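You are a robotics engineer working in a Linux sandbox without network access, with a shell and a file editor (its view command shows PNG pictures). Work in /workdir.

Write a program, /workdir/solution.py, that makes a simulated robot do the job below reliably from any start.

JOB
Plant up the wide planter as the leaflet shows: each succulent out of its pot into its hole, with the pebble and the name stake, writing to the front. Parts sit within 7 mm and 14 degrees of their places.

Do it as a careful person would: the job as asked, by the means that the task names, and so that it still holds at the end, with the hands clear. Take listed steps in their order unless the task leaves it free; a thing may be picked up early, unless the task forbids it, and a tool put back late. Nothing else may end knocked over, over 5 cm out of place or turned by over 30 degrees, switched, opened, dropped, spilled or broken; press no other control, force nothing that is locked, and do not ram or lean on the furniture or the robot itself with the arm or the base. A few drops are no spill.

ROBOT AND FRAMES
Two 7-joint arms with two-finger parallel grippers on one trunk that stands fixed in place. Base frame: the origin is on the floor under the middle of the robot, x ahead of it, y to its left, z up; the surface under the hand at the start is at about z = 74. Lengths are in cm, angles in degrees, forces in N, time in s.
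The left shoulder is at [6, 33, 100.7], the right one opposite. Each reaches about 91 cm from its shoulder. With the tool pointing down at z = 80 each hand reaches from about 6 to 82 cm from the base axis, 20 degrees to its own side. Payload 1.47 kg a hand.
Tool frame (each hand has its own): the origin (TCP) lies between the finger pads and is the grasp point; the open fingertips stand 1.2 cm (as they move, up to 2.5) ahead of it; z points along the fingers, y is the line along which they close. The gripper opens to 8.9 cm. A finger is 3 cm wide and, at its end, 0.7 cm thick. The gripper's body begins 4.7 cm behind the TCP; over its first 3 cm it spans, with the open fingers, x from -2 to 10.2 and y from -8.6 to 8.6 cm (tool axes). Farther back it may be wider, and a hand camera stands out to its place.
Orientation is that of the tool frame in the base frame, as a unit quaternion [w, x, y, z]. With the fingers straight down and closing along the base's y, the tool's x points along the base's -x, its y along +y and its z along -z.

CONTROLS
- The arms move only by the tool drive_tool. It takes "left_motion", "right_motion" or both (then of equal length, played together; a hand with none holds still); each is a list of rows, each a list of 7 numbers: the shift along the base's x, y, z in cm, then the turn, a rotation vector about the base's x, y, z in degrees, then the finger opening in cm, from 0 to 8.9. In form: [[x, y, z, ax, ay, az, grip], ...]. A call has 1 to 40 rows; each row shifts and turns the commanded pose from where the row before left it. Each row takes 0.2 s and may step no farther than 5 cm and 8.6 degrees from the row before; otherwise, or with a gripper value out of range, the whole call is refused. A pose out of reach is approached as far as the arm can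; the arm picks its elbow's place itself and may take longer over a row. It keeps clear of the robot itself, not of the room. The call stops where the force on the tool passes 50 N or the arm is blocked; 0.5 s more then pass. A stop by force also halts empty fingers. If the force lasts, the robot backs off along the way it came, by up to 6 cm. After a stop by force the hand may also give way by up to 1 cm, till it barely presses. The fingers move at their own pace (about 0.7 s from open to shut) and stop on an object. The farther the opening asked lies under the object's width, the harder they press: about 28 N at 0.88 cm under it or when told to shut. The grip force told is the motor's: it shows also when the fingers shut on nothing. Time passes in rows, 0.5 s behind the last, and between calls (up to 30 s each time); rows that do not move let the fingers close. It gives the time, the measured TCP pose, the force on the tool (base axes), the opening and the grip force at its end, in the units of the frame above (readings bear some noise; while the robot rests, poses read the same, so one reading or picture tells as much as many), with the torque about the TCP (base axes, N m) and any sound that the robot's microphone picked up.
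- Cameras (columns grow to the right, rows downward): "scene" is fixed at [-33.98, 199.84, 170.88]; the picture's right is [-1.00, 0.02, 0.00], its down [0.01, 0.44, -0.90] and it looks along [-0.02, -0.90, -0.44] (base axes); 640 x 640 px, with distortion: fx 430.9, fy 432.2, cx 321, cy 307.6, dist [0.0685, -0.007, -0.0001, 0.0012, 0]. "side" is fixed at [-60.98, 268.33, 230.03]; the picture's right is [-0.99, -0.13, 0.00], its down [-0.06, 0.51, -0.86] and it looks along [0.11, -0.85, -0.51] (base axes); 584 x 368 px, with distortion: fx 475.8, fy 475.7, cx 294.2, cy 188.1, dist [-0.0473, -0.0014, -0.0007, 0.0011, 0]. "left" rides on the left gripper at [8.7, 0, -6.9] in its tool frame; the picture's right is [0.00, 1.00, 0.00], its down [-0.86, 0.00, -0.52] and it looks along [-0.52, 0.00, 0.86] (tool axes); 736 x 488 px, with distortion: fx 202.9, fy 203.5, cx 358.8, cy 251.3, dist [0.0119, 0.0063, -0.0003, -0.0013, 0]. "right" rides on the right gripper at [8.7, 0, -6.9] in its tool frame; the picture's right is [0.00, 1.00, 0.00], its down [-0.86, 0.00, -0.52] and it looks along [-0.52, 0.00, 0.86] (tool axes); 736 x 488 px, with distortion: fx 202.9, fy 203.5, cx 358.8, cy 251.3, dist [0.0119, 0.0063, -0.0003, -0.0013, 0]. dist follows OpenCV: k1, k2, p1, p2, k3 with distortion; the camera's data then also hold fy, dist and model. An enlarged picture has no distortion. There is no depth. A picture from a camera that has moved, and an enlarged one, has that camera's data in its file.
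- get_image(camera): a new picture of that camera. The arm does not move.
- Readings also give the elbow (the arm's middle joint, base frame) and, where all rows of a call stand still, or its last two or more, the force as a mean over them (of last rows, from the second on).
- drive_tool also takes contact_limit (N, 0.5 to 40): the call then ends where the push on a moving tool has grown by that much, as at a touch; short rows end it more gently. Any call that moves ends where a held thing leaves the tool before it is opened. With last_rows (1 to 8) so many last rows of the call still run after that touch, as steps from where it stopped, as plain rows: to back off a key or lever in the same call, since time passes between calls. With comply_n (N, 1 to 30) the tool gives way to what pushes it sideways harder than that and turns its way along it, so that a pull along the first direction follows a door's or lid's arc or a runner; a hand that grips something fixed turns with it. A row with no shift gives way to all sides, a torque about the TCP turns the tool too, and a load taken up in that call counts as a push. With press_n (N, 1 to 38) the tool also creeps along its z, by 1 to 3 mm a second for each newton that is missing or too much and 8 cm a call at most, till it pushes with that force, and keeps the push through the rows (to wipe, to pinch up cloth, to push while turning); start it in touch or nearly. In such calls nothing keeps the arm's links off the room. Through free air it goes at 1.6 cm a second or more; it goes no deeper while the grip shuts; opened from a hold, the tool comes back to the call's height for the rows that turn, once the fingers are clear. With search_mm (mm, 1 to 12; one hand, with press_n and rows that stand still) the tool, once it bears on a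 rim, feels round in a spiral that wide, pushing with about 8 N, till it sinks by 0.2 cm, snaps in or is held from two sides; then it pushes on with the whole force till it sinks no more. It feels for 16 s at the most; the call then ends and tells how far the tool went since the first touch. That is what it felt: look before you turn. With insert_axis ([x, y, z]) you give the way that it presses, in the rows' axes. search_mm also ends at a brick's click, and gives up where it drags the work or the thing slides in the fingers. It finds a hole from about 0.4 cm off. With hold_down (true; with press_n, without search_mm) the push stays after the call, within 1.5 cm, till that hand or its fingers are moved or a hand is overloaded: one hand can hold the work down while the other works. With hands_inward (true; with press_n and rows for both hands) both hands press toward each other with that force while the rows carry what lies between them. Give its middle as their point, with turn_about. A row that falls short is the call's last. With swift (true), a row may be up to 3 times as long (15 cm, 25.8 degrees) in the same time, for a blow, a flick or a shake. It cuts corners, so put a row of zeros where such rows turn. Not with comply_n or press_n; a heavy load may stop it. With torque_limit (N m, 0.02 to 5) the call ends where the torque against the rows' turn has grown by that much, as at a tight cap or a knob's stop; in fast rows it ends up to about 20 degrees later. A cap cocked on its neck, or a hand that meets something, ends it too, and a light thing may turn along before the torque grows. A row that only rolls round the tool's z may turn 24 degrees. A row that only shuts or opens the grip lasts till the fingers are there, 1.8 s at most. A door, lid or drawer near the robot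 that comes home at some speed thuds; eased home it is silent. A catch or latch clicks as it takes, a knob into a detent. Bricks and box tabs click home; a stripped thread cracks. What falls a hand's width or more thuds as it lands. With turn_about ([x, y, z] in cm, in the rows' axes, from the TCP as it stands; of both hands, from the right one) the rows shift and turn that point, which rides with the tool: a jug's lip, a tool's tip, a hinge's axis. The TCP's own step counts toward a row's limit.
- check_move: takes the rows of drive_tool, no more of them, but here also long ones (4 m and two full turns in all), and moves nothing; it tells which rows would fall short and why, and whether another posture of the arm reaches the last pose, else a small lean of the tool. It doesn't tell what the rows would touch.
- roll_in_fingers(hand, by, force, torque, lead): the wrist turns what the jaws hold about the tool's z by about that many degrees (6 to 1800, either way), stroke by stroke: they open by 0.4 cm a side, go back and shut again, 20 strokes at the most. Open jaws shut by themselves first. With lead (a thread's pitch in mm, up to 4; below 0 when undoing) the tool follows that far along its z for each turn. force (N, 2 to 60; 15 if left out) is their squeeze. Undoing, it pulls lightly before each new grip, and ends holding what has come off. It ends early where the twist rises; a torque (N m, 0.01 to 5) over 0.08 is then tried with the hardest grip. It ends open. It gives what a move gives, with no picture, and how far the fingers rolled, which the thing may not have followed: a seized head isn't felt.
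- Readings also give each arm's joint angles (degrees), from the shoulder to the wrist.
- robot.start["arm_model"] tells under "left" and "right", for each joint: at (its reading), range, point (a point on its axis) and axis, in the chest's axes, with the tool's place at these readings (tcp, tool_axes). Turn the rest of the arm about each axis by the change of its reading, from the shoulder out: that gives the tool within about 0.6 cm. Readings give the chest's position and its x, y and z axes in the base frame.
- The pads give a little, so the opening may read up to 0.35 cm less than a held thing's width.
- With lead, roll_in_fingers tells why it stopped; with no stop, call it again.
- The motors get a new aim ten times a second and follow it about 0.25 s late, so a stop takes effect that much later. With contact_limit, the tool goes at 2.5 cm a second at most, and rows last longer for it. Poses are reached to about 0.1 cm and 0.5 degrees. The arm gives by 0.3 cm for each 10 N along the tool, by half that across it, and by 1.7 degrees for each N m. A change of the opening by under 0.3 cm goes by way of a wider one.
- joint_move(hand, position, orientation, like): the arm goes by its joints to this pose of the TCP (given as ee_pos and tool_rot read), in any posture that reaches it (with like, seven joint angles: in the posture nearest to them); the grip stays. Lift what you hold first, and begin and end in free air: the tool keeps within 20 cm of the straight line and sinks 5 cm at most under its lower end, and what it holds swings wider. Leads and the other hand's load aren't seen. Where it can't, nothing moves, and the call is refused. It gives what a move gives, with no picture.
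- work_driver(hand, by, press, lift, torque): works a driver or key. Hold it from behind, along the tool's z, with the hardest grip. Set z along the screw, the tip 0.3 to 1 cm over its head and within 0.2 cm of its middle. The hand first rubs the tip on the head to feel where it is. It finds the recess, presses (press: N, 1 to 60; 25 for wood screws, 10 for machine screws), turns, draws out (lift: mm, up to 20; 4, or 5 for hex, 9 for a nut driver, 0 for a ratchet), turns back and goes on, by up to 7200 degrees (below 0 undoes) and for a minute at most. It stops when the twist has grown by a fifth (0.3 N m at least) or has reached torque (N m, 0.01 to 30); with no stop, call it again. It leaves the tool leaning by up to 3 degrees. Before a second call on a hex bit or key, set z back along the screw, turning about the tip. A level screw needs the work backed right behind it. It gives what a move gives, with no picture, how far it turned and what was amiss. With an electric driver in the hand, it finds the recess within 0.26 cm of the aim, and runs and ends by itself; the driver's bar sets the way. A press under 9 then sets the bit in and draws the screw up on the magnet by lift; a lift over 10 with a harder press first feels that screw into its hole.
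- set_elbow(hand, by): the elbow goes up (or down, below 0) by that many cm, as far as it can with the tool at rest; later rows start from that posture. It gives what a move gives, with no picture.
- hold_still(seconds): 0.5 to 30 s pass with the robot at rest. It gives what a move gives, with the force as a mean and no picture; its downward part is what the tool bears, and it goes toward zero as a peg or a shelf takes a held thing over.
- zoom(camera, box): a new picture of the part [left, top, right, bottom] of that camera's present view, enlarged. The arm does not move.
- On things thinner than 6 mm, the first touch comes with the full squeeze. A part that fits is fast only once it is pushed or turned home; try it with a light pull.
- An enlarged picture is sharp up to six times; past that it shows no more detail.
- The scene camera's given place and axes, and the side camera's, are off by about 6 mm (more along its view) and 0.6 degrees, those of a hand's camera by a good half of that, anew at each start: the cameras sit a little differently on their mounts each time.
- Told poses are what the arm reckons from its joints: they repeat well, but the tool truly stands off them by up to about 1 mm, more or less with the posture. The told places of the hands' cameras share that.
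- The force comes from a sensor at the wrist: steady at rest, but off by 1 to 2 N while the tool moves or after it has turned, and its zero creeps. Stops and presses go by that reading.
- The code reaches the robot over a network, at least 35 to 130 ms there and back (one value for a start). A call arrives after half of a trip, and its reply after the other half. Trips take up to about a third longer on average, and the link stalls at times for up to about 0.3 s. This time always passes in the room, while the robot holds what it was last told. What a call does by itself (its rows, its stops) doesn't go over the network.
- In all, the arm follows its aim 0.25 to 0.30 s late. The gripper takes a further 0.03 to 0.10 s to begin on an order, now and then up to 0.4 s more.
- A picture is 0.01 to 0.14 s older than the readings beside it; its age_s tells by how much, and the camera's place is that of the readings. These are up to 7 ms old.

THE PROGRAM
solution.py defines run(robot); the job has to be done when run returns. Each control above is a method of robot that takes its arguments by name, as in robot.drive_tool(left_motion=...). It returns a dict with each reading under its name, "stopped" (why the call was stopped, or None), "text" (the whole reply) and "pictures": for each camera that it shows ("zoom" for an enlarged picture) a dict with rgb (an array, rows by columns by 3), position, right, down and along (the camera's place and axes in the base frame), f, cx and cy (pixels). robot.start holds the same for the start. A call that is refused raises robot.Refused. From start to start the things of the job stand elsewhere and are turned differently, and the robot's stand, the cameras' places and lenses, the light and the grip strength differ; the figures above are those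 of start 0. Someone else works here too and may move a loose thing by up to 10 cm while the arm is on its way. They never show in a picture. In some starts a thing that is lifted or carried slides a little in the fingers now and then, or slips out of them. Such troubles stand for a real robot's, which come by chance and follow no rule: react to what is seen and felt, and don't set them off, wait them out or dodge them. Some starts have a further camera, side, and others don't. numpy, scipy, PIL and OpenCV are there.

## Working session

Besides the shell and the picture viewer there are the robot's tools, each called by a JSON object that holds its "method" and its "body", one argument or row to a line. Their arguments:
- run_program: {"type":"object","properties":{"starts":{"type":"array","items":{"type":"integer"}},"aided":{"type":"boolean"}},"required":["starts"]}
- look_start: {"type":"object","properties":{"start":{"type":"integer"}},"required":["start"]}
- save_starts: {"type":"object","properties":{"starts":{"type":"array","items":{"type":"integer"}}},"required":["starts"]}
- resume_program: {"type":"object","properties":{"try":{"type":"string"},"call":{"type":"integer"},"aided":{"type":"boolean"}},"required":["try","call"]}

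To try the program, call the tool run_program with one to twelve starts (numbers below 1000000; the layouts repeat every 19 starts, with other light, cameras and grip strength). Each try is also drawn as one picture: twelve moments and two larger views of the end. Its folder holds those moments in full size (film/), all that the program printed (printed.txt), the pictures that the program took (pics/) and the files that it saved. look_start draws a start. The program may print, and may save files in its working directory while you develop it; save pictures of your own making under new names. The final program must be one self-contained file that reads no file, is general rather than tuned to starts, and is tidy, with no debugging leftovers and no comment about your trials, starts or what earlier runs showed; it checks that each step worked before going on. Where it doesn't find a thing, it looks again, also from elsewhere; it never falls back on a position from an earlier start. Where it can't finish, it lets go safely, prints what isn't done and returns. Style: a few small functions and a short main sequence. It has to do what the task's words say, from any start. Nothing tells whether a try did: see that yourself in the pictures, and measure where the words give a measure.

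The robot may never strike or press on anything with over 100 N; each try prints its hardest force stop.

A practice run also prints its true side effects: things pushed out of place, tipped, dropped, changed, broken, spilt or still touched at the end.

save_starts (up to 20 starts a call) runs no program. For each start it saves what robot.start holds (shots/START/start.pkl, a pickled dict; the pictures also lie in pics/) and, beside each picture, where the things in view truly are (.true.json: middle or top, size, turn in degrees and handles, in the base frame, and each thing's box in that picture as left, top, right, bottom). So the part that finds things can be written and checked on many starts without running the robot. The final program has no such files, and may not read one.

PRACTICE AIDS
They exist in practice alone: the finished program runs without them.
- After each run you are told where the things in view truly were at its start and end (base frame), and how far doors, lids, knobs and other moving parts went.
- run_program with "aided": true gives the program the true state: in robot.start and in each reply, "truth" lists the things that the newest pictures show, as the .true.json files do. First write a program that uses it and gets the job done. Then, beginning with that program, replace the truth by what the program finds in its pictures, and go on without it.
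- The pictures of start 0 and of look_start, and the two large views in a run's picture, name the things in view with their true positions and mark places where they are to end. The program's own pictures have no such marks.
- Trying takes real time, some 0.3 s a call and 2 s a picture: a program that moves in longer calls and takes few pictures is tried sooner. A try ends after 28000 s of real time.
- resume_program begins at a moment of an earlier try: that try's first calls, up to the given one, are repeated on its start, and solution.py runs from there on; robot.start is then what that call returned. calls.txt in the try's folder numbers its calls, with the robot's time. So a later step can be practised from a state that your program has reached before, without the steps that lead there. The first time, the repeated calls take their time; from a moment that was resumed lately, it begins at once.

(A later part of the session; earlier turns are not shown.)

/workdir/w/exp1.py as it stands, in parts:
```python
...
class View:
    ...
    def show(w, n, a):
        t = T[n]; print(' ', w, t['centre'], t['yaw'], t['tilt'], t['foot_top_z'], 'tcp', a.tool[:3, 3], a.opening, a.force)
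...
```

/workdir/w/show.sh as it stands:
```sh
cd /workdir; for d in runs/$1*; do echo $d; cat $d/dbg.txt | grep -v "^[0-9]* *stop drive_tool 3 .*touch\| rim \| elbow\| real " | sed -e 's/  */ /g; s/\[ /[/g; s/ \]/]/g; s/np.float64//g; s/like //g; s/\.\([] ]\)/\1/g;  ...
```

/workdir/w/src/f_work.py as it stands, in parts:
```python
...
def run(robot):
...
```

{"method": "run_program", "body": {
  "starts": [21,25,26,28,29,30],
  "aided": true
}}

```text
start 21: the program crashed; ended at 2174 s after 1254 calls; force stops 0; side effects: bowl pot copper tipped; bowl pot black tipped; bowl pot copper was pushed out of place; bowl pot black was pushed out of place; picture: runs/063_start21/film.png
truly, at the start (base frame, cm): white ghost plant middle [64.0, 35.7, 79.4], turned -90.0 degrees; coppertone sedum middle [73.1, 32.9, 78.2], turned 146.0 degrees; purple aeonium middle [54.5, 46.6, 76.3], turned 98.0 degrees; dwarf aloe middle [47.9, 32.4, 78.6], turned -160.0 degrees; pink echeveria middle [48.2, -36.8, 78.2], turned -105.0 degrees; blue chalk senecio middle [47.8, -28.0, 78.5], turned 93.0 degrees; golden sedum middle [66.2, -36.1, 79.1], turned 41.0 degrees; name stake middle [55.2, -34.5, 79.7], turned -90.0 degrees; river pebble middle [55.0, -28.0, 76.0], turned -90.0 degrees; golden sedum nursery pot middle [55.0, -19.5, 77.8], turned -90.0 degrees; wide planter middle [59.5, 3.5, 77.9], turned -90.0 degrees; dwarf aloe nursery pot middle [55.0, 26.5, 77.8], turned -90.0 degrees; pink echeveria nursery pot middle [64.0, -19.5, 77.8], turned -90.0 degrees; three-pot board middle [59.5, -26.5, 75.7], turned -90.0 degrees; blue chalk senecio nursery pot middle [64.0, -28.5, 77.8], turned -90.0 degrees; coppertone sedum nursery pot middle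 [64.0, 26.5, 77.8], turned -90.0 degrees
truly, at the end (base frame, cm): white ghost plant middle [58.0, 30.9, 78.5], turned -14.0 degrees; coppertone sedum middle [38.6, 16.6, 76.1], turned -1.0 degrees; purple aeonium middle [66.0, -0.1, 80.4], turned -2.0 degrees; dwarf aloe middle [51.1, -0.5, 82.7], turned 0.0 degrees; pink echeveria middle [48.2, -36.8, 78.2], turned -105.0 degrees; blue chalk senecio middle [66.2, 7.0, 80.7], turned 86.0 degrees; golden sedum middle [59.4, 10.8, 80.4], turned -85.0 degrees; name stake middle [70.3, 3.2, 82.4], turned -90.0 degrees; river pebble middle [48.9, 3.9, 81.3], turned 138.0 degrees; dwarf aloe nursery pot middle [54.9, 26.4, 77.8], turned -90.0 degrees; wide planter middle [59.5, 3.5, 77.9], turned -90.0 degrees; purple aeonium nursery pot middle [55.1, 34.8, 78.4], turned -98.0 degrees; coppertone sedum nursery pot middle [65.3, 25.8, 78.6], turned -176.0 degrees; four-pot board middle [59.5, 31.0, 75.1], turned -90.0 degrees; white ghost plant nursery pot middle [64.1, 35.5, 77.8], turned -90.0 degrees; golden sedum nursery pot middle [55.0, -19.5, 77.8], turned -90.0 degrees
den sedum: it left the fingers
name stake: dropped
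river pebble: dropped
river pebble: the right hand was stopped on its way
river pebble: the fingers met something
river pebble: the fingers met something
river pebble: the fingers did not get hold of it
river pebble: the fingers met something
coppertone sedum: dropped
coppertone sedum: it does not go in
coppertone sedum: it left the fingers
coppertone sedum: the left hand was stopped on its way
Traceback (most recent call last):
  File "solution.py", line 1391, in run
    try: _run(P())
         ~~~~^^^^^
  File "solution.py", line 1416, in _run
    plant_up(scene); print([p.name for p in scene.parts if not p.done])
    ~~~~~~~~^^^^^^^
  File "solution.py", line 1296, in plant_up
    attempt(part.name, advance, scene, part, tried)
    ~~~~~~~^^^^^^^^^^^^^^^^^^^^^^^^^^^^^^^^^^^^^^^^
  File "solution.py", line 27, in attempt
    step(*arguments)
    ~~~~^^^^^^^^^^^^
  File "solution.py", line 1283, in advance
    pick_up(part, *choice, 0.2 / len(tried))
    ~~~~~~~^^^^^^^^^^^^^^^^^^^^^^^^^^^^^^^^^
  File "solution.py", line 1128, in pick_up
    arm.travel(arm.aloft(raised(tool, 5)))
    ~~~~~~~~~~^^^^^^^^^^^^^^^^^^^^^^^^^^^^
  File "solution.py", line 364, in travel
    if not (all(self.swing_to(tool) for tool in self.route(raised(self.in_the_open(goal), dip)))
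            ~~~^^^^^^^^^^^^^^^^^^^^^^^^^^^^^^^^^^^^^^^^^^^^^^^^^^^^^^^^^^^^^^^^^^^^^^^^^^^^^^^^^
  File "solution.py", line 364, in <genexpr>
    if not (all(self.swing_to(tool) for tool in self.route(raised(self.in_the_open(goal), dip)))
                ~~~~~~~~~~~~~^^^^^^
  File "solution.py", line 330, in swing_to
    return not self.call(self.robot.joint_move, hand=self.name, position=goal[:3, 3].tolist(),
               ~~~~~~~~~^^^^^^^^^^^^^^^^^^^^^^^^^^^^^^^^^^^^^^^^^^^^^^^^^^^^^^^^^^^^^^^^^^^^^^
  File "solution.py", line 215, in call
    reply = control(**arguments)
  File "solution.py", line 1375, in f
    if time.time() - t0 > LIMIT[0] or NT[0] > LIMIT[1]: raise SystemError('abort')
                                                        ^^^^^^^^^^^^^^^^^^^^^^^^^^
SystemError: abort

start 25: the program ran to its end; ended at 1655 s after 942 calls; force stops 0; side effects: bowl gold was dropped, not set down; bowl black was dropped, not set down; bowl ghost was dropped, not set down; bowl aloe was dropped, not set down; picture: runs/063_start25/film.png
truly, at the start (base frame, cm): white ghost plant middle [72.6, 40.7, 79.4], turned -88.0 degrees; coppertone sedum middle [73.2, 31.6, 79.4], turned -88.0 degrees; purple aeonium middle [51.8, 42.9, 76.2], turned -2.0 degrees; dwarf aloe middle [82.5, 35.6, 78.6], turned 179.0 degrees; pink echeveria middle [55.7, -14.8, 78.2], turned -67.0 degrees; blue chalk senecio middle [57.3, -31.4, 78.5], turned 113.0 degrees; golden sedum middle [63.3, -38.4, 78.2], turned 84.0 degrees; name stake middle [66.4, -30.2, 79.7], turned -89.0 degrees; river pebble middle [66.1, -23.7, 76.0], turned -89.0 degrees; dwarf aloe nursery pot middle [64.0, 31.2, 77.8], turned -88.0 degrees; purple aeonium nursery pot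 middle [63.6, 40.2, 77.8], turned -88.0 degrees; golden sedum nursery pot middle [66.0, -15.2, 77.8], turned -89.0 degrees; wide planter middle [69.5, 8.5, 77.9], turned -90.0 degrees; four-pot board middle [68.3, 35.9, 75.1], turned -88.0 degrees; coppertone sedum nursery pot middle [72.9, 31.5, 77.8], turned -88.0 degrees
truly, at the end (base frame, cm): white ghost plant middle [69.4, 1.2, 80.4], turned -89.0 degrees; coppertone sedum middle [73.2, 31.6, 79.4], turned -88.0 degrees; purple aeonium middle [76.1, 4.8, 80.4], turned -180.0 degrees; dwarf aloe middle [78.7, 37.2, 76.6], turned 12.0 degrees; pink echeveria middle [62.7, 12.1, 80.4], turned 1.0 degrees; blue chalk senecio middle [76.2, 12.4, 80.7], turned 90.0 degrees; golden sedum middle [69.4, 15.6, 80.4], turned 2.0 degrees; name stake middle [80.3, 8.5, 82.4], turned -91.0 degrees; river pebble middle [83.4, 3.5, 75.1], turned 117.0 degrees; wide planter middle [69.5, 8.5, 77.9], turned -90.0 degrees; golden sedum nursery pot middle [66.0, -15.2, 77.8], turned -89.0 degrees; pink echeveria nursery pot middle [75.0, -15.1, 77.8], turned -89.0 degrees; planting leaflet middle [95.5, 9.2, 87.3], turned -90.0 degrees; three-pot board middle [70.6, -22.1, 75.7], turned -89.0 degrees; blue chalk senecio nursery pot middle [75.1, -24.1, 77.8], turned -89.0 degrees; dwarf aloe nursery pot middle [64.0, 31.2, 77.8], turned -88.0 degrees
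purple aeonium: dropped
white ghost plant: dropped
dwarf aloe: dropped
dwarf aloe: the fingers met something
dwarf aloe: the fingers met something
dwarf aloe: the fingers met something
golden sedum: dropped
name stake: dropped
river pebble: dropped
river pebble: it is nowhere to be seen
coppertone sedum: it is nowhere to be seen
['dwarf aloe', 'river pebble', 'coppertone sedum']
['dwarf aloe', 'river pebble', 'coppertone sedum']

start 26: the program crashed; ended at 2172 s after 1229 calls; force stops 0; side effects: bowl copper is still touched; bowl black was dropped, not set down; bowl gold was dropped, not set down; bowl chalk was dropped, not set down; bowl aloe was dropped, not set down; picture: runs/063_start26/film.png
truly, at the start (base frame, cm): white ghost plant middle [64.0, 35.7, 79.4], turned -90.0 degrees; coppertone sedum middle [73.9, 29.9, 78.2], turned -120.0 degrees; purple aeonium middle [46.8, 30.7, 78.2], turned 54.0 degrees; dwarf aloe middle [52.9, 19.2, 78.9], turned -12.0 degrees; pink echeveria middle [47.6, -21.8, 78.2], turned -85.0 degrees; blue chalk senecio middle [46.0, -31.8, 78.5], turned 48.0 degrees; golden sedum middle [71.6, -30.9, 78.2], turned -37.0 degrees; name stake middle [55.2, -34.5, 79.7], turned -90.0 degrees; river pebble middle [55.0, -28.0, 76.0], turned -90.0 degrees; golden sedum nursery pot middle [55.0, -19.5, 77.8], turned -90.0 degrees; dwarf aloe nursery pot middle [55.0, 26.5, 77.8], turned -90.0 degrees; pink echeveria nursery pot middle [64.0, -19.5, 77.8], turned -90.0 degrees; three-pot board middle [59.5, -26.5, 75.7], turned -90.0 degrees; blue chalk senecio nursery pot middle [64.0, -28.5, 77.8], turned -90.0 degrees; purple aeonium nursery pot middle [55.0, 35.5, 77.8], turned -90.0 degrees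; wide planter middle [59.5, 3.5, 77.9], turned -90.0 degrees
truly, at the end (base frame, cm): white ghost plant middle [59.2, -4.1, 80.4], turned 1.0 degrees; coppertone sedum middle [16.6, 1.3, 75.8], turned -44.0 degrees; purple aeonium middle [65.9, -0.3, 80.4], turned 88.0 degrees; dwarf aloe middle [59.5, 3.4, 80.8], turned 177.0 degrees; pink echeveria middle [47.6, -21.8, 78.2], turned -85.0 degrees; blue chalk senecio middle [65.9, 6.9, 80.7], turned -92.0 degrees; golden sedum middle [59.3, 10.5, 80.4], turned -1.0 degrees; name stake middle [65.0, -29.9, 79.8], turned -138.0 degrees; river pebble middle [53.0, 0.8, 77.2], turned 177.0 degrees; golden sedum nursery pot middle [55.1, -19.6, 77.8], turned -91.0 degrees; pink echeveria nursery pot middle [64.0, -19.8, 77.8], turned -91.0 degrees; three-pot board middle [59.5, -26.7, 75.7], turned -91.0 degrees; blue chalk senecio nursery pot middle [64.1, -28.7, 77.8], turned -91.0 degrees; wide planter middle [59.5, 3.5, 77.9], turned -90.0 degrees; purple aeonium nursery pot middle [55.0, 35.5, 77.8], turned -90.0 degrees; dwarf aloe nursery pot middle [55.0, 26.5, 77.8], turned -90.0 degrees
link.py", line 74, in <module>
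  File "solution.py", line 1391, in run
    try: _run(P())
         ~~~~^^^^^
  File "solution.py", line 1416, in _run
    plant_up(scene); print([p.name for p in scene.parts if not p.done])
    ~~~~~~~~^^^^^^^
  File "solution.py", line 1296, in plant_up
    attempt(part.name, advance, scene, part, tried)
    ~~~~~~~^^^^^^^^^^^^^^^^^^^^^^^^^^^^^^^^^^^^^^^^
  File "solution.py", line 27, in attempt
    step(*arguments)
    ~~~~^^^^^^^^^^^^
  File "solution.py", line 1272, in advance
    scene.find(part)
    ~~~~~~~~~~^^^^^^
  File "solution.py", line 973, in find
    if any(self.find_near(part, place) for place in places[:3]):
       ~~~^^^^^^^^^^^^^^^^^^^^^^^^^^^^^^^^^^^^^^^^^^^^^^^^^^^^^
  File "solution.py", line 973, in <genexpr>
    if any(self.find_near(part, place) for place in places[:3]):
           ~~~~~~~~~~~~~~^^^^^^^^^^^^^
  File "solution.py", line 1327, in g
    try: r = f(*a, **k)
             ~^^^^^^^^^
  File "solution.py", line 934, in find_near
    views.append(arm.look(point, offset, 13))
                 ~~~~~~~~^^^^^^^^^^^^^^^^^^^
  File "solution.py", line 417, in look
    self.travel(self.viewpoint(target, target + carry(spin(Z, bearing(target - self.shoulder)), offset)))
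    ~~~~~~~~~~~^^^^^^^^^^^^^^^^^^^^^^^^^^^^^^^^^^^^^^^^^^^^^^^^^^^^^^^^^^^^^^^^^^^^^^^^^^^^^^^^^^^^^^^^^^
  File "solution.py", line 364, in travel
    if not (all(self.swing_to(tool) for tool in self.route(raised(self.in_the_open(goal), dip)))
            ~~~^^^^^^^^^^^^^^^^^^^^^^^^^^^^^^^^^^^^^^^^^^^^^^^^^^^^^^^^^^^^^^^^^^^^^^^^^^^^^^^^^
  File "solution.py", line 364, in <genexpr>
    if not (all(self.swing_to(tool) for tool in self.route(raised(self.in_the_open(goal), dip)))
                ~~~~~~~~~~~~~^^^^^^
  File "solution.py", line 330, in swing_to
    return not self.call(self.robot.joint_move, hand=self.name, position=goal[:3, 3].tolist(),
               ~~~~~~~~~^^^^^^^^^^^^^^^^^^^^^^^^^^^^^^^^^^^^^^^^^^^^^^^^^^^^^^^^^^^^^^^^^^^^^^
                         orientation=[w, *xyz], like=like.tolist())["stopped"]
                         ^^^^^^^^^^^^^^^^^^^^^^^^^^^^^^^^^^^^^^^^^^
  File "solution.py", line 215, in call
    reply = control(**arguments)
  File "solution.py", line 1375, in f
    if time.time() - t0 > LIMIT[0] or NT[0] > LIMIT[1]: raise SystemError('abort')
                                                        ^^^^^^^^^^^^^^^^^^^^^^^^^^
SystemError: abort

start 28: the program ran to its end; ended at 1979 s after 1097 calls; force stops 0; side effects: bowl pot copper tipped; bowl pot copper was pushed out of place; bowl pink was dropped, not set down; bowl copper was dropped, not set down; bowl aloe was dropped, not set down; bowl gold was dropped, not set down; picture: runs/063_start28/film.png
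truly, at the start (base frame, cm): white ghost plant middle [74.0, 20.7, 79.4], turned -90.0 degrees; coppertone sedum middle [82.3, 22.8, 78.2], turned 51.0 degrees; purple aeonium middle [56.6, 20.1, 78.2], turned -156.0 degrees; dwarf aloe middle [62.1, 28.1, 78.6], turned 42.0 degrees; pink echeveria middle [53.0, -44.4, 76.3], turned 85.0 degrees; blue chalk senecio middle [67.8, -59.0, 78.5], turned -83.0 degrees; golden sedum middle [54.7, -51.4, 76.1], turned -7.0 degrees; name stake middle [65.2, -49.5, 79.7], turned -90.0 degrees; river pebble middle [65.0, -43.0, 76.0], turned -90.0 degrees; dwarf aloe nursery pot middle [65.0, 11.5, 77.8], turned -90.0 degrees; purple aeonium nursery pot middle [65.0, 20.5, 77.8], turned -90.0 degrees; four-pot board middle [69.5, 16.0, 75.1], turned -90.0 degrees; coppertone sedum nursery pot middle [74.0, 11.5, 77.8], turned -90.0 degrees; white ghost plant nursery pot middle [74.0, 20.5, 77.8], turned -90.0 degrees; wide planter middle [69.5, -11.5, 77.9], turned -90.0 degrees; golden sedum nursery pot middle [65.0, -34.5, 77.8], turned -90.0 degrees
truly, at the end (base frame, cm): white ghost plant middle [69.5, -18.8, 80.4], turned 1.0 degrees; coppertone sedum middle [63.0, -15.3, 80.4], turned 178.0 degrees; purple aeonium middle [76.3, -15.2, 80.4], turned -179.0 degrees; dwarf aloe middle [69.5, -11.5, 80.8], turned -3.0 degrees; pink echeveria middle [63.1, -7.7, 80.4], turned -92.0 degrees; blue chalk senecio middle [76.2, -8.0, 80.7], turned 0.0 degrees; golden sedum middle [69.4, -4.0, 80.4], turned -90.0 degrees; name stake middle [84.1, -29.5, 74.1], turned -162.0 degrees; river pebble middle [58.9, -11.6, 81.2], turned 7.0 degrees; wide planter middle [69.5, -11.5, 77.9], turned -90.0 degrees; golden sedum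 nursery pot middle [65.0, -34.5, 77.8], turned -90.0 degrees; pink echeveria nursery pot middle [74.0, -34.5, 77.8], turned -90.0 degrees; planting leaflet middle [95.6, -13.3, 87.3], turned -89.0 degrees; blue chalk senecio nursery pot middle [74.0, -43.5, 77.8], turned -90.0 degrees; three-pot board middle [69.5, -41.5, 75.7], turned -90.0 degrees; dwarf aloe nursery pot middle [64.9, 11.6, 77.8], turned -94.0 degrees
white ghost plant: dropped
dwarf aloe: dropped
golden sedum: the fingers met something
golden sedum: dropped
name stake: dropped
name stake: it has moved
name stake: it is nowhere to be seen
river pebble: dropped
coppertone sedum: dropped
coppertone sedum: the fingers met something
pink echeveria: dropped
['name stake']
['name stake']

start 29: the program crashed; ended at 2272 s after 1293 calls; force stops 0; side effects: bowl pink was dropped, not set down; bowl chalk was dropped, not set down; bowl aloe was dropped, not set down; picture: runs/063_start29/film.png
truly, at the start (base frame, cm): white ghost plant middle [64.9, 25.0, 79.4], turned -92.0 degrees; coppertone sedum middle [64.9, 15.9, 79.4], turned -92.0 degrees; purple aeonium middle [48.4, 17.4, 78.2], turned -16.0 degrees; dwarf aloe middle [58.7, 34.4, 78.6], turned -141.0 degrees; pink echeveria middle [45.9, -35.2, 78.2], turned -86.0 degrees; blue chalk senecio middle [72.4, -42.5, 78.5], turned 167.0 degrees; golden sedum middle [54.6, -52.7, 78.2], turned -24.0 degrees; name stake middle [55.2, -44.5, 79.7], turned -90.0 degrees; river pebble middle [55.0, -38.0, 76.0], turned -90.0 degrees; dwarf aloe nursery pot middle [55.7, 16.1, 77.8], turned -92.0 degrees; wide planter middle [59.5, -6.5, 77.9], turned -90.0 degrees; coppertone sedum nursery pot middle [64.7, 15.8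, 77.8], turned -92.0 degrees; purple aeonium nursery pot middle [55.9, 25.1, 77.8], turned -92.0 degrees; four-pot board middle [60.3, 20.5, 75.1], turned -92.0 degrees; white ghost plant nursery pot middle [64.9, 24.8, 77.8], turned -92.0 degrees; golden sedum nursery pot middle [55.0, -29.5, 77.8], turned -90.0 degrees
truly, at the end (base frame, cm): white ghost plant middle [55.2, -10.2, 80.4], turned -10.0 degrees; coppertone sedum middle [49.4, -5.4, 80.4], turned -12.0 degrees; purple aeonium middle [62.8, -8.2, 80.4], turned 176.0 degrees; dwarf aloe middle [56.7, -3.3, 80.8], turned -5.0 degrees; pink echeveria middle [51.3, 1.7, 80.4], turned -98.0 degrees; blue chalk senecio middle [63.8, -1.3, 80.7], turned -10.0 degrees; golden sedum middle [58.5, 3.8, 80.4], turned 167.0 degrees; name stake middle [67.9, -26.3, 75.3], turned -159.0 degrees; river pebble middle [48.7, -36.3, 75.0], turned -180.0 degrees; golden sedum nursery pot middle [54.6, -29.7, 78.3], turned -91.0 degrees; wide planter middle [56.8, -3.3, 77.9], turned -101.0 degrees; pink echeveria nursery pot middle [63.5, -29.9, 78.3], turned -91.0 degrees; three-pot board middle [59.5, -36.8, 75.7], turned -90.0 degrees; blue chalk senecio nursery pot middle [64.0, -38.8, 77.8], turned -90.0 degrees; dwarf aloe nursery pot middle [55.7, 16.1, 77.8], turned -92.0 degrees; purple aeonium nursery pot middle [55.9, 25.1, 77.8], turned -92.0 degrees
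fingers met something
dwarf aloe: the fingers met something
name stake: dropped
name stake: the fingers met something
name stake: the fingers met something
name stake: the fingers met something
name stake: the fingers met something
name stake: the fingers met something
name stake: the fingers met something
name stake: the fingers met something
river pebble: the fingers met something
river pebble: dropped
river pebble: the right hand was stopped on its way
pink echeveria: dropped
['name stake', 'river pebble']
Traceback (most recent call last):
  File "solution.py", line 1391, in run
    try: _run(P())
         ~~~~^^^^^
  File "solution.py", line 1417, in _run
    if scene.known: scene.review(scene.parts)
                    ~~~~~~~~~~~~^^^^^^^^^^^^^
  File "solution.py", line 981, in review
    views = [arm.look(middle, offset, 16) for arm in self.arms for offset in CLOSE_LOOKS[::2]]
             ~~~~~~~~^^^^^^^^^^^^^^^^^^^^
  File "solution.py", line 417, in look
    self.travel(self.viewpoint(target, target + carry(spin(Z, bearing(target - self.shoulder)), offset)))
    ~~~~~~~~~~~^^^^^^^^^^^^^^^^^^^^^^^^^^^^^^^^^^^^^^^^^^^^^^^^^^^^^^^^^^^^^^^^^^^^^^^^^^^^^^^^^^^^^^^^^^
  File "solution.py", line 364, in travel
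    if not (all(self.swing_to(tool) for tool in self.route(raised(self.in_the_open(goal), dip)))
            ~~~^^^^^^^^^^^^^^^^^^^^^^^^^^^^^^^^^^^^^^^^^^^^^^^^^^^^^^^^^^^^^^^^^^^^^^^^^^^^^^^^^
  File "solution.py", line 364, in <genexpr>
    if not (all(self.swing_to(tool) for tool in self.route(raised(self.in_the_open(goal), dip)))
                ~~~~~~~~~~~~~^^^^^^
  File "solution.py", line 330, in swing_to
    return not self.call(self.robot.joint_move, hand=self.name, position=goal[:3, 3].tolist(),
               ~~~~~~~~~^^^^^^^^^^^^^^^^^^^^^^^^^^^^^^^^^^^^^^^^^^^^^^^^^^^^^^^^^^^^^^^^^^^^^^
  File "solution.py", line 215, in call
    reply = control(**arguments)
  File "solution.py", line 1375, in f
    if time.time() - t0 > LIMIT[0] or NT[0] > LIMIT[1]: raise SystemError('abort')
                                                        ^^^^^^^^^^^^^^^^^^^^^^^^^^
SystemError: abort

start 30: the program ran to its end; ended at 2063 s after 1163 calls; force stops 0; side effects: bowl pot pink tipped; bowl pot gold tipped; bowl pot pink was pushed out of place; bowl pot gold was pushed out of place; picture: runs/063_start30/film.png
truly, at the start (base frame, cm): white ghost plant middle [69.0, 25.1, 79.4], turned -91.0 degrees; coppertone sedum middle [69.1, 16.0, 79.4], turned -91.0 degrees; purple aeonium middle [64.5, 35.3, 78.2], turned 170.0 degrees; dwarf aloe middle [60.0, 9.3, 79.0], turned -73.0 degrees; pink echeveria middle [51.0, -32.1, 78.2], turned -109.0 degrees; blue chalk senecio middle [50.1, -40.9, 78.5], turned 7.0 degrees; golden sedum middle [60.6, -22.4, 78.6], turned 1.0 degrees; name stake middle [60.2, -44.5, 79.7], turned -90.0 degrees; river pebble middle [58.6, -36.4, 76.0], turned 96.0 degrees; dwarf aloe nursery pot middle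 [59.9, 16.1, 77.8], turned -91.0 degrees; purple aeonium nursery pot middle [60.0, 25.1, 77.8], turned -91.0 degrees; four-pot board middle [64.4, 20.5, 75.1], turned -91.0 degrees; coppertone sedum nursery pot middle [68.8, 16.0, 77.8], turned -91.0 degrees; white ghost plant nursery pot middle [69.0, 25.0, 77.8], turned -91.0 degrees; wide planter middle [64.5, -6.5, 77.9], turned -90.0 degrees; golden sedum nursery pot middle [60.0, -29.5, 77.8], turned -90.0 degrees
truly, at the end (base frame, cm): white ghost plant middle [64.3, -14.0, 80.4], turned 3.0 degrees; coppertone sedum middle [58.1, -10.2, 80.4], turned -90.0 degrees; purple aeonium middle [71.0, -10.2, 80.4], turned 92.0 degrees; dwarf aloe middle [64.3, -6.6, 80.8], turned 180.0 degrees; pink echeveria middle [57.9, -2.9, 80.4], turned -90.0 degrees; blue chalk senecio middle [71.1, -2.8, 80.7], turned -1.0 degrees; golden sedum middle [64.3, 1.1, 80.4], turned -88.0 degrees; name stake middle [70.2, -24.8, 75.0], turned -10.0 degrees; river pebble middle [62.2, -16.8, 81.9], turned 152.0 degrees; golden sedum nursery pot middle [64.2, -25.1, 78.8], turned -108.0 degrees; wide planter middle [64.5, -6.5, 77.9], turned -90.0 degrees; pink echeveria nursery pot middle [75.0, -26.6, 78.3], turned -104.0 degrees; three-pot board middle [68.2, -32.4, 75.7], turned -101.0 degrees; blue chalk senecio nursery pot middle [72.1, -35.3, 77.8], turned -102.0 degrees; planting leaflet middle [90.9, -7.5, 87.3], turned -92.0 degrees; coppertone sedum nursery pot middle [68.8, 15.9, 77.8], turned -91.0 degrees
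white ghost plant: dropped
dwarf aloe: dropped
name stake: dropped
name stake: the fingers met something
name stake: the fingers met something
name stake: the fingers met something
name stake: the fingers met something
river pebble: dropped
river pebble: the fingers met something
river pebble: the fingers met something
['name stake', 'river pebble']
['name stake', 'river pebble']
```

```bash
cd /workdir; cat > w/part.sh <<'E'
# part.sh run FROM TO
sh /workdir/w/show.sh $1 | awk "/$2/{f=1} /$3/{f=0} f" | sed 's/^[-0-9. ]* writing/ w/; s/^ [-0-9. ]* \([0-9.]* [A-Z]\)/\1/; s/PRINT [a-z ]*: //; s/stop drive_tool//; s/ d\?): touch/ T/; s/the fingers //; s/ 1.8 / /; s/\[array.*//' | grep -v "survey\|^ w\|dropped$\|REFUSED" | cut -c1-230
E
for s in 26 28 29 30; do echo == $s; sh w/part.sh 063_start$s "NAME S" "RIVER"; done
```

```text
== 26
1.6163 NAME S [55.5 -34.7 83.4] err [.07 -.09 .06] tilt 4/4 yaw 0 grasp right 4.4 [55.3 -34.7 84.3 -.4 -15.8 0 179.1] [.59] cov .91 164 gripped 4.4 weight .5  gripped .0
165 DROPPED .17 [5.5 -33.4 5.8] 157
.0169 NAME S not at [57.83 -27.96 79] 1.8
.0179 NAME S not at [65.5 -31 83] 1.8
 -.1 -.1183 NAME S not at [55 -28 76] 1.8
187 NAME S not at [28.5 45.5 84] 1.8
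.0197 NAME S not at [66.5 56 79] 1.8
.0201 NAME S not at [18.5 -40.5 75] 1.8
211 NAME S not at [23.5 42.5 84] 1.8
.0215 NAME S not at [73.5 -3 84] 1.8
.2223 NAME S not at [77.43 3.32 77.53] 1.8
223 NAME S not at [74.5 -6 84] 1.8
223 it is nowhere to be seen
== 28
1.8126 NAME S [65.4 -49.4 83.4] err [.02 .04 .01] tilt 3/3 yaw -0 grasp right 4.4 [65.1 -49.4 84.4 -.4 -26.9 0 180.1] [1.31] cov .83 127 gripped 4.4 weight .8  gripped .0
128 DROPPED .74 [14.7 -18 .1] 90
128 dropped seated name s False [-.79 1 0] [.5 .27] [74.0, 74.3] seated name s False [-2.7 .15 0] [.32 .08] [74.0, 74.3] seated name s False [-2.7 .14 0] [.28 .06] [74.0, 74.3]
.5132 NAME S not at [76.11 -21.47 79] 1.8
 -.1 -.1142 NAME S not at [65 -43 76] 1.8
.0146 NAME S not at [34 -3 82] 1.8
 -.1 -.1150 NAME S not at [34 1 82] 1.8
.0164 NAME S not at [27.05 28.46 77.79] 1.8
164 NAME S not at [30 19 78] 1.8
.0168 NAME S not at [77 41.5 79] 1.8
.7172 NAME S not at [75.5 39.5 84] 1.8
182 NAME S not at [30 -37 80] 1.8
.8186 NAME S not at [30 -26.5 80] 1.8
1.1194 NAME S [25.7 31.3 79.3] err [-57.36 61.64 1.81] tilt 22/90 yaw 72 1.8
194 NAME S [25.7 31.3 79.3] err [-57.36 61.64 1.81] tilt 22/90 yaw 72 grasp left 4.4 [26.2 31.2 80.2 7.1 43 -0 189.2] [2.75] cov -.20 195 it has moved
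.7199 NAME S not at [25.68 31.29 79.3] 1.8
.8209 NAME S not at [30 0 78] 1.8
 -.1 -.1213 NAME S not at [64.5 -43 76] 1.8
.4217 NAME S not at [30 4.5 78] 1.8
.7227 NAME S not at [30 11 78] 1.8
.0231 NAME S not at [82.5 -8.5 83] 1.8
.9245 NAME S not at [26.56 -18.03 74.7] 1.8
245 NAME S not at [33.5 -4 81] 1.8
249 NAME S not at [31 -15 79] 1.8
.6253 NAME S not at [81.5 -18 83] 1.8
253 it is nowhere to be seen
== 29
1.4153 NAME S [55.4 -44.4 83.5] err [-.02 .11 .14] tilt 3/3 yaw -1 grasp right 4.4 [55.3 -44.4 84.3 -.2 -6.8 0 178.9] [.04] cov .86 154 gripped 4.4 weight .1  gripped .0
155 DROPPED .74 [12 -21.6 .6] 86
155 dropped seated name s False [2.26 -.68 0] [.87 .74] [73.5, 75.6] seated name s False [-3.4 2.06 0] [.26 .09] [73.5, 75.6] seated name s False [-3.53 2.06 0] [.27 .08] [73.5, 75.6]
4.1163 NAME S [69.2 -24.5 74.8] err [-.01 .01 -.02] tilt 87/86 yaw 78 1.8
163 NAME S [69.2 -24.5 74.8] err [-.01 .01 -.02] tilt 87/86 yaw 78 goal [28.6 -6.2 76 0 0 -0 210] [16] grasp right 1.2 [72 -29.6 76.9 -22 5.2 0 120.4] [5.56] cov .86 164  3 [72.13, -29.57, 78.51] T 
164 met something
4.2168 NAME S [69.2 -24.6 74.8] err [.01 -.02 -0] tilt 87/86 yaw 79 goal [28.6 -6.2 76 0 0 -0 210] [15.73] grasp right 2.3 [67.3 -25.6 77 -4.3 14.3 0 207.4] [5.52] cov .91 169  4 [67.28, -25.66, 82.79] T 
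169 met something
4.1173 NAME S [69.3 -24.6 74.9] err [.05 -.04 .12] tilt 86/86 yaw 77 goal [28.6 -6.2 76 0 0 -0 210] [16.31] grasp right 2.3 [67.4 -25.7 77.2 -4.1 15.7 0 207.5] [7.97] cov .90 174  4 [67.44, -25.71, 82.73] T 
174 met something
4.1178 NAME S [69.3 -24.6 74.9] err [.01 -.02 .05] tilt 86/86 yaw 76 goal [28.6 -6.2 76 0 0 -0 210] [16.2] grasp right 1.2 [72 -29.6 77 -21.6 5.6 0 120.2] [4.95] cov .90 179  3 [72.06, -29.6, 78.24] T 
179 met something
4.2183 NAME S [69.2 -24.6 74.7] err [-.01 -.03 -.06] tilt 87/86 yaw 78 goal [28.6 -6.2 76 0 0 -0 210] [15.65] grasp right 1.2 [72 -29.6 76.9 -21.8 4.8 0 119.9] [3.65] cov .81 184  3 [72.12, -29.63, 77.91] T 
184 met something
4.2188 NAME S [69.2 -24.6 74.8] err [-.01 -.03 -.02] tilt 87/86 yaw 78 goal [28.6 -6.2 76 0 0 -0 210] [15.91] grasp right 4.4 [69.3 -24.3 76.9 -21.9 5 0 120.2] [3.79] cov .87 189  4 [69.31, -24.16, 81.5] T 
189 met something
4.1193 NAME S [69.2 -24.6 74.8] err [0 -0 -.05] tilt 87/86 yaw 77 goal [28.6 -6.2 76 0 0 -0 210] [15.82] grasp right 4.4 [69.3 -24.3 76.8 -21.8 5.1 0 120.1] [4.31] cov .89 194  4 [69.35, -24.23, 81.51] T 
194 met something
== 30
.082 NAME S not at [79.5 -3.5 81] 1.8
.086 NAME S not at [25.5 3 83] 1.8
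2.290 NAME S [60.2 -44.5 83.3] err [-.14 .04 -.03] tilt 3/3 yaw -0 grasp right 4.4 [60 -44.5 84.2 .2 -17.1 0 179.9] [.53] cov .85 91 gripped 4.4 weight -.4  gripped .0
92 DROPPED .33 [.5 -26.4 1.7] 84
1.696 NAME S [64.9 -29.4 76.2] err [-.07 -.12 .12] tilt 85/84 yaw -75 goal [39.7 -3.7 75.6 -0 0 0 240] [18.8] grasp right 1.2 [64.5 -35.4 77.8 4.6 -22.2 0 87.7] [10.5] cov .76 97  4 [64.43, -35.35, 82.42] T 
97 met something
1.6101 NAME S [64.9 -29.4 76.2] err [-.12 -.1 .15] tilt 85/84 yaw -75 goal [39.7 -3.7 75.7 -0 0 0 240] [18.34] grasp right 1.2 [64.4 -35.4 77.9 4.3 -20.9 0 86.8] [9.11] gripped .0
101 dragged 
115 planter [64.37 -6.56] -.25 [64.5, -6.5, 77.9]
1.3123 NAME S [64.9 -29.4 76.1] err [-.07 -.11 .12] tilt 85/84 yaw -77 1.8
123 NAME S [64.9 -29.4 76.1] err [-.07 -.11 .12] tilt 85/84 yaw -77 goal [41.3 -3.5 75.6 -0 0 0 210] [19.15] grasp right 1.2 [64.5 -35.4 77.8 4.3 -22.6 0 87.5] [10.26] cov .75 124  4 [64.46, -35.38, 82.36] T 
124 met something
1.6128 NAME S [64.9 -29.4 76.2] err [-.13 -.12 .19] tilt 85/84 yaw -75 goal [41.3 -3.5 75.7 -0 0 0 210] [18.56] grasp right 1.2 [64.4 -35.4 77.9 4.3 -21.2 0 87.1] [9.1] gripped .0
128 dragged 
142 planter [64.39 -6.5] .21 [64.5, -6.5, 77.9]
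1.6150 NAME S [64.6 -29.3 76.2] err [-.07 -.04 .17] tilt 85/84 yaw -77 1.8
150 NAME S [64.6 -29.3 76.2] err [-.07 -.04 .17] tilt 85/84 yaw -77 goal [41.8 -3.5 75.7 -0 0 0 210] [18.65] grasp right 2.3 [66.6 -29.6 78.3 3.4 -21.3 0 175.3] [13.22] cov .31 151  4 [66.53, -29.69, 83.56] T 
151 met something
1.6155 NAME S [64.6 -29.3 76.2] err [-.05 -0 .15] tilt 86/85 yaw -79 goal [41.8 -3.5 75.7 -0 0 0 210] [18.79] grasp right 2.3 [66.6 -29.5 78.4 2.6 -21.8 0 175.2] [11.1] gripped .0
155 dragged 
169 planter [64.36 -6.55] .02 [64.5, -6.5, 77.9]
1.6177 NAME S [64.6 -29.3 76.2] err [-.16 -.05 .19] tilt 85/84 yaw -78 1.8
177 NAME S [64.6 -29.3 76.2] err [-.16 -.05 .19] tilt 85/84 yaw -78 goal [41.3 -3.5 75.6 -0 0 0 210] [18.82] grasp right 1.2 [63.9 -35.3 77.9 3.2 -22.1 0 85.5] [9.81] cov .71 178  4 [63.93, -35.35, 82.42] T 
178 met something
```

```bash
cd /workdir; cat > w/zt.py <<'E'
import sys,glob
from PIL import Image, ImageDraw
items=[]
for a in sys.argv[1:]:
    if 'start' in a: run=a; fs=sorted(glob.glob('/workdir/runs/%s/pics/*_zoom.png'%run), key=lambda f:int(f.split('/')[-1].split('_')[0]))
    else: items.append((run[9:]+':'+a,fs[int(a)-1]))
n=len(items); c=4 if n>6 else 3 if n>4 else 2; w=1600//c if c>2 else 640; h=w*488//736
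W=Image.new('RGB',(c*w,((n+c-1)//c)*h))
for i,(t,f) in enumerate(items):
    im=Image.open(f).convert('RGB').resize((w,h)); ImageDraw.Draw(im).text((4,4),t,fill=(0,255,255)); W.paste(im,((i%c)*w,(i//c)*h))
W.save('/tmp/m.png')
E
python w/zt.py 063_start26 166 168 063_start28 132 136 137 138 063_start29 160 162 063_start30 93 95 96 97; for s in 21 25 26 28 29 30; do echo == $s; sh w/part.sh 063_start$s "RIVER" "COPPER" | grep -v "not at" | cut -c1-190; done
```

```text
== 21
1.7225 RIVER [55.1 -28.1 76.1] err [.05 -.05 .08] tilt 0/0 yaw 0 grasp right 2.4 [55.6 -28.1 77.8 0 0 -0 180] [.15] cov .82 226 gripped 2.4 weight .7 low gripped .0
227 DROPPED .00 [-13.9 -26.8 1.1] 0
1.7241 RIVER [45.7 -23.5 75.1] err [.07 -.03 .03] tilt 0/0 yaw -14 grasp right 2.4 [45.9 -24.3 77.1 -11.6 -3.1 0 105] [.21] cov .87 242 gripped 2.4 weight .1 low goal [49.8 3.6 83.2 3.2 -11.
242 stop joint_move None [47.83, -10.37, 92.02] ld thing left the tool 
242 the right hand was stopped on its way
1.6246 RIVER [41.3 -11.7 75] err [-.01 -.18 -.1] tilt 119/120 yaw -19 gripped .0
246 dragged 
260 planter [59.47 3.42] .04 [59.5, 3.5, 77.9]
2.2264 RIVER [40 -13.6 75.1] err [.09 .02 -.03] tilt 0/0 yaw -14 grasp left 2.4 [40.8 -13.4 77.1 3.1 -11.6 0 195] [.12] cov .77 265 gripped 2.4 weight .2 low goal [49.7 3.5 83.2 2.7 -11.4 0 
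266  4 [49.73, 3.48, 87.34] : touch  insert False [-.05 .01 4.64] goal [49.7 3.5 83.2 2.7 -11.4 0 195.5] [.44]
267  4 [49.67, 3.52, 84.87] : touch  in seated river False [-.17 .38 .53] [.81] [79.8, 82.9] seated river False [-.14 .39 .53] [.84] [79.8, 82.9] seated river False [-.14 .38 .49] [.78] [79.
1.6271 RIVER [48.7 3.8 81.5] err [-.07 -.2 .17] tilt 81/78 yaw -29 seated river False [.01 .45 .5] [.8] [79.8, 82.9] grasp left 2.4 [48.5 4.5 83.2 -64.8 -23.6 0 110] [8.2] cov .72 276  3 [48
276 met something seated river False [.06 .52 .58] [.8] [79.8, 82.9] seated river False [.04 .51 .6] [.83] [79.8, 82.9] seated river False [.06 .49 .52] [.78] [79.8, 82.9]
1.6280 RIVER [48.9 3.9 81.5] err [.06 -.15 .19] tilt 81/78 yaw -29 seated river False [-.11 .46 .46] [.84] [79.8, 82.9] grasp left 2.4 [48.6 4.6 83.2 -64.8 -23.6 0 110] [7.9] cov .72 285  3 
285 met something seated river False [-.14 .54 .65] [.8] [79.7, 82.9] seated river False [-.16 .54 .63] [.83] [79.7, 82.9] seated river False [-.14 .52 .56] [.78] [79.7, 82.9]
1.6289 RIVER [48.9 3.9 81.5] err [.07 -.13 .24] tilt 81/78 yaw -32 seated river False [-.07 .48 .5] [.84] [79.7, 82.9] grasp left 2.4 [48.6 4.6 83.2 -64.8 -23.6 0 110] [7.85] cov .73 294  3 
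294 did not get hold of it seated river False [-.01 .54 .61] [.79] [79.8, 82.7] seated river False [0 .53 .56] [.82] [79.8, 82.7] seated river False [.01 .51 .54] [.77] [79.8, 82.7]
1.6298 RIVER [49 3.8 81.5] err [.11 -.18 .22] tilt 81/81 yaw -23 seated river False [.05 .43 .45] [.84] [79.8, 82.7] grasp left 2.4 [48.8 4.5 83.2 -64.8 -23.6 0 110] [8.03] cov .71 303  3 [4
303 met something
== 25
1.8219 RIVER [66.1 -23.6 76.1] err [-.01 .06 .05] tilt 0/0 yaw -1 grasp right 2.4 [66.7 -23.1 78 8.5 -8.5 0 225] [.12] cov .86 220 gripped 2.4 weight .8 low gripped .0
221 DROPPED .49 [13.9 -4.9 1.1] 120
279 it is nowhere to be seen
== 26
2.1245 RIVER [55 -28.2 76.1] err [.02 -.09 .06] tilt 0/0 yaw 1 grasp right 2.4 [55.2 -27.4 78.1 11.6 -3.1 0 255] [.21] cov .91 246 gripped .0
246 did not get hold of it
1.7250 RIVER [59.1 -30.2 76.1] err [.05 -.07 .11] tilt 0/0 yaw -5 grasp right 2.4 [59 -30.2 78.1 -0 -12 0 180] [.78] cov .88 251 gripped 2.4 weight 1.3 low gripped .0
252 DROPPED .88 [-6.5 -2.6 3.2] 119
252 dropped seated river False [4.24 -2.64 -3.67] [.23] [75.5, 79.0] seated river False [1.12 4.2 -8.44] [.17] [75.5, 79.0] seated river False [1.02 4.03 -8.19] [.13] [75.5, 79.0]
310 it is nowhere to be seen
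== 28
2.2257 RIVER [64.9 -42.9 76] err [-.06 .05 .05] tilt 0/0 yaw 0 grasp right 2.4 [65.7 -42.7 78 3.1 -11.6 0 195] [.26] cov .89 258 gripped 2.41 weight 1.0 low gripped .0
259 DROPPED .51 [-15 -31 1.1] 0
2.0273 RIVER [54.4 -42.5 75.1] err [-.04 .03 -0] tilt 0/0 yaw -6 grasp right 2.4 [54.4 -43 76.8 0 -0 0 90] [0] cov .85 274 gripped 2.41 weight -.3 low goal [59.3 -11.5 83 -.2 -.3 0 180.1] [1
== 29
1.5202 RIVER [54.9 -38 76] err [-.11 .03 .05] tilt 0/0 yaw 0 grasp right 2.4 [54.6 -39.1 78 11.6 -3.1 0 75] [.17] cov .80 203  3 [54.6, -39.09, 79.01] T 
203 met something
1.6207 RIVER [57.8 -39 76] err [-.1 -.06 -.01] tilt 0/0 yaw -2 grasp right 2.4 [58.3 -39 77.7 0 0 -0 180] [.38] cov .83 208 gripped 2.4 weight -.1 low gripped .0
209 DROPPED .19 [-10.2 -30.1 1] 120
1.5227 RIVER [69.3 -24.7 74.5] err [20.6 11.62 -.5] tilt 119/120 yaw 20 gripped .0
227 dragged 
241 planter [57.9 -4.99] -5.95 [58.0, -5.1, 77.9]
1.8245 RIVER [66.3 -23.4 75] err [17.56 12.91 .02] tilt 119/120 yaw 30 gripped .0
245 dragged 
259 planter [57.97 -5.03] -6.46 [58.0, -5.1, 77.9]
1.3267 RIVER [66 -23.5 75] err [17.29 12.8 -.02] tilt 119/120 yaw 30 1.8
267 RIVER [66 -23.5 75] err [17.29 12.8 -.02] tilt 119/120 yaw 30 gripped .0
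267 dragged 
281 planter [57.12 -3.79] -10.97 [57.2, -3.8, 77.9]
1.4289 RIVER [65.9 -23.6 74.5] err [17.24 12.75 -.49] tilt 119/120 yaw 20 1.8
289 RIVER [65.9 -23.6 74.5] err [17.24 12.75 -.49] tilt 119/120 yaw 20 gripped .0
289 dragged 
303 planter [56.71 -3.24] -11.24 [56.8, -3.3, 77.9]
2.0311 RIVER [75.9 -23.4 76.4] err [27.21 12.94 1.36] tilt 119/120 yaw 30 1.8
311 RIVER [75.9 -23.4 76.4] err [27.21 12.94 1.36] tilt 119/120 yaw 30 gripped .0
311  6 [76.58, -23.4, 82.78] T 
311 the right hand was stopped on its way
1.0347 RIVER [66.5 -23.3 74.6] err [17.84 13 -.43] tilt 119/120 yaw 30 gripped .0
347 dragged 
361 planter [56.7 -3.22] -11.68 [56.8, -3.3, 77.9]
== 30
1.2182 RIVER [57.9 -36.1 76.1] err [-.16 -.04 .07] tilt 0/0 yaw -4 grasp right 2.4 [57.9 -36.6 77.8 0 -0 0 90] [.06] cov .50 183 gripped 2.4 weight .6 low gripped .0
184 DROPPED 1.00 [-2.2 -10.4 7.9] 19
184 dropped seated river False [2.97 -.23 -.66] [.02] [80.4, 83.4] seated river False [3.22 -.09 -.79] [.01] [80.4, 83.4] seated river False [3.19 -.07 -.76] [.01] [80.4, 83.4]
1.2206 RIVER [65 -29.5 76.8] err [2.82 -12.57 -5.13] tilt 119/19 yaw 27 gripped .0
206 dragged 
220 planter [64.35 -6.54] .03 [64.5, -6.5, 77.9]
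1.1228 RIVER [66.8 -29.1 77.1] err [4.55 -12.17 -4.85] tilt 0/19 yaw 27 1.8
228 RIVER [66.8 -29.1 77.1] err [4.55 -12.17 -4.85] tilt 0/19 yaw 27 grasp right 2.4 [67.2 -28.9 78.8 -0 0 0 195] [2.77] cov .47 229  4 [67.25, -28.91, 81.17] T 
229 met something
1.1247 RIVER [66.5 -29.3 76.4] err [4.28 -12.36 -5.5] tilt 119/19 yaw 37 gripped .0
247 dragged 
261 planter [64.39 -6.52] .07 [64.5, -6.5, 77.9]
1.0279 RIVER [67.2 -28.7 77] err [4.96 -11.84 -4.89] tilt 0/19 yaw 27 grasp right 2.4 [67 -28.7 79 -3.1 -11.6 0 165] [3.89] cov .46 280  3 [67.01, -28.73, 80.9] T 
280 met something
1.0284 RIVER [67.2 -28.7 76.6] err [5.03 -11.81 -5.32] tilt 119/19 yaw -23 gripped .0
284 dragged 
298 planter [64.4 -6.52] .19 [64.5, -6.5, 77.9]
1.6312 RIVER [67.1 -28.6 76.4] err [4.87 -11.67 -5.5] tilt 119/19 yaw 17 gripped .0
312 dragged 
326 planter [64.4 -6.54] .27 [64.5, -6.5, 77.9]
1.0330 RIVER [70.7 -21.7 75.9] err [8.51 -4.82 -5.96] tilt 119/19 yaw 17 gripped .0
330 dragged 
344 planter [64.39 -6.51] .37 [64.5, -6.5, 77.9]
```

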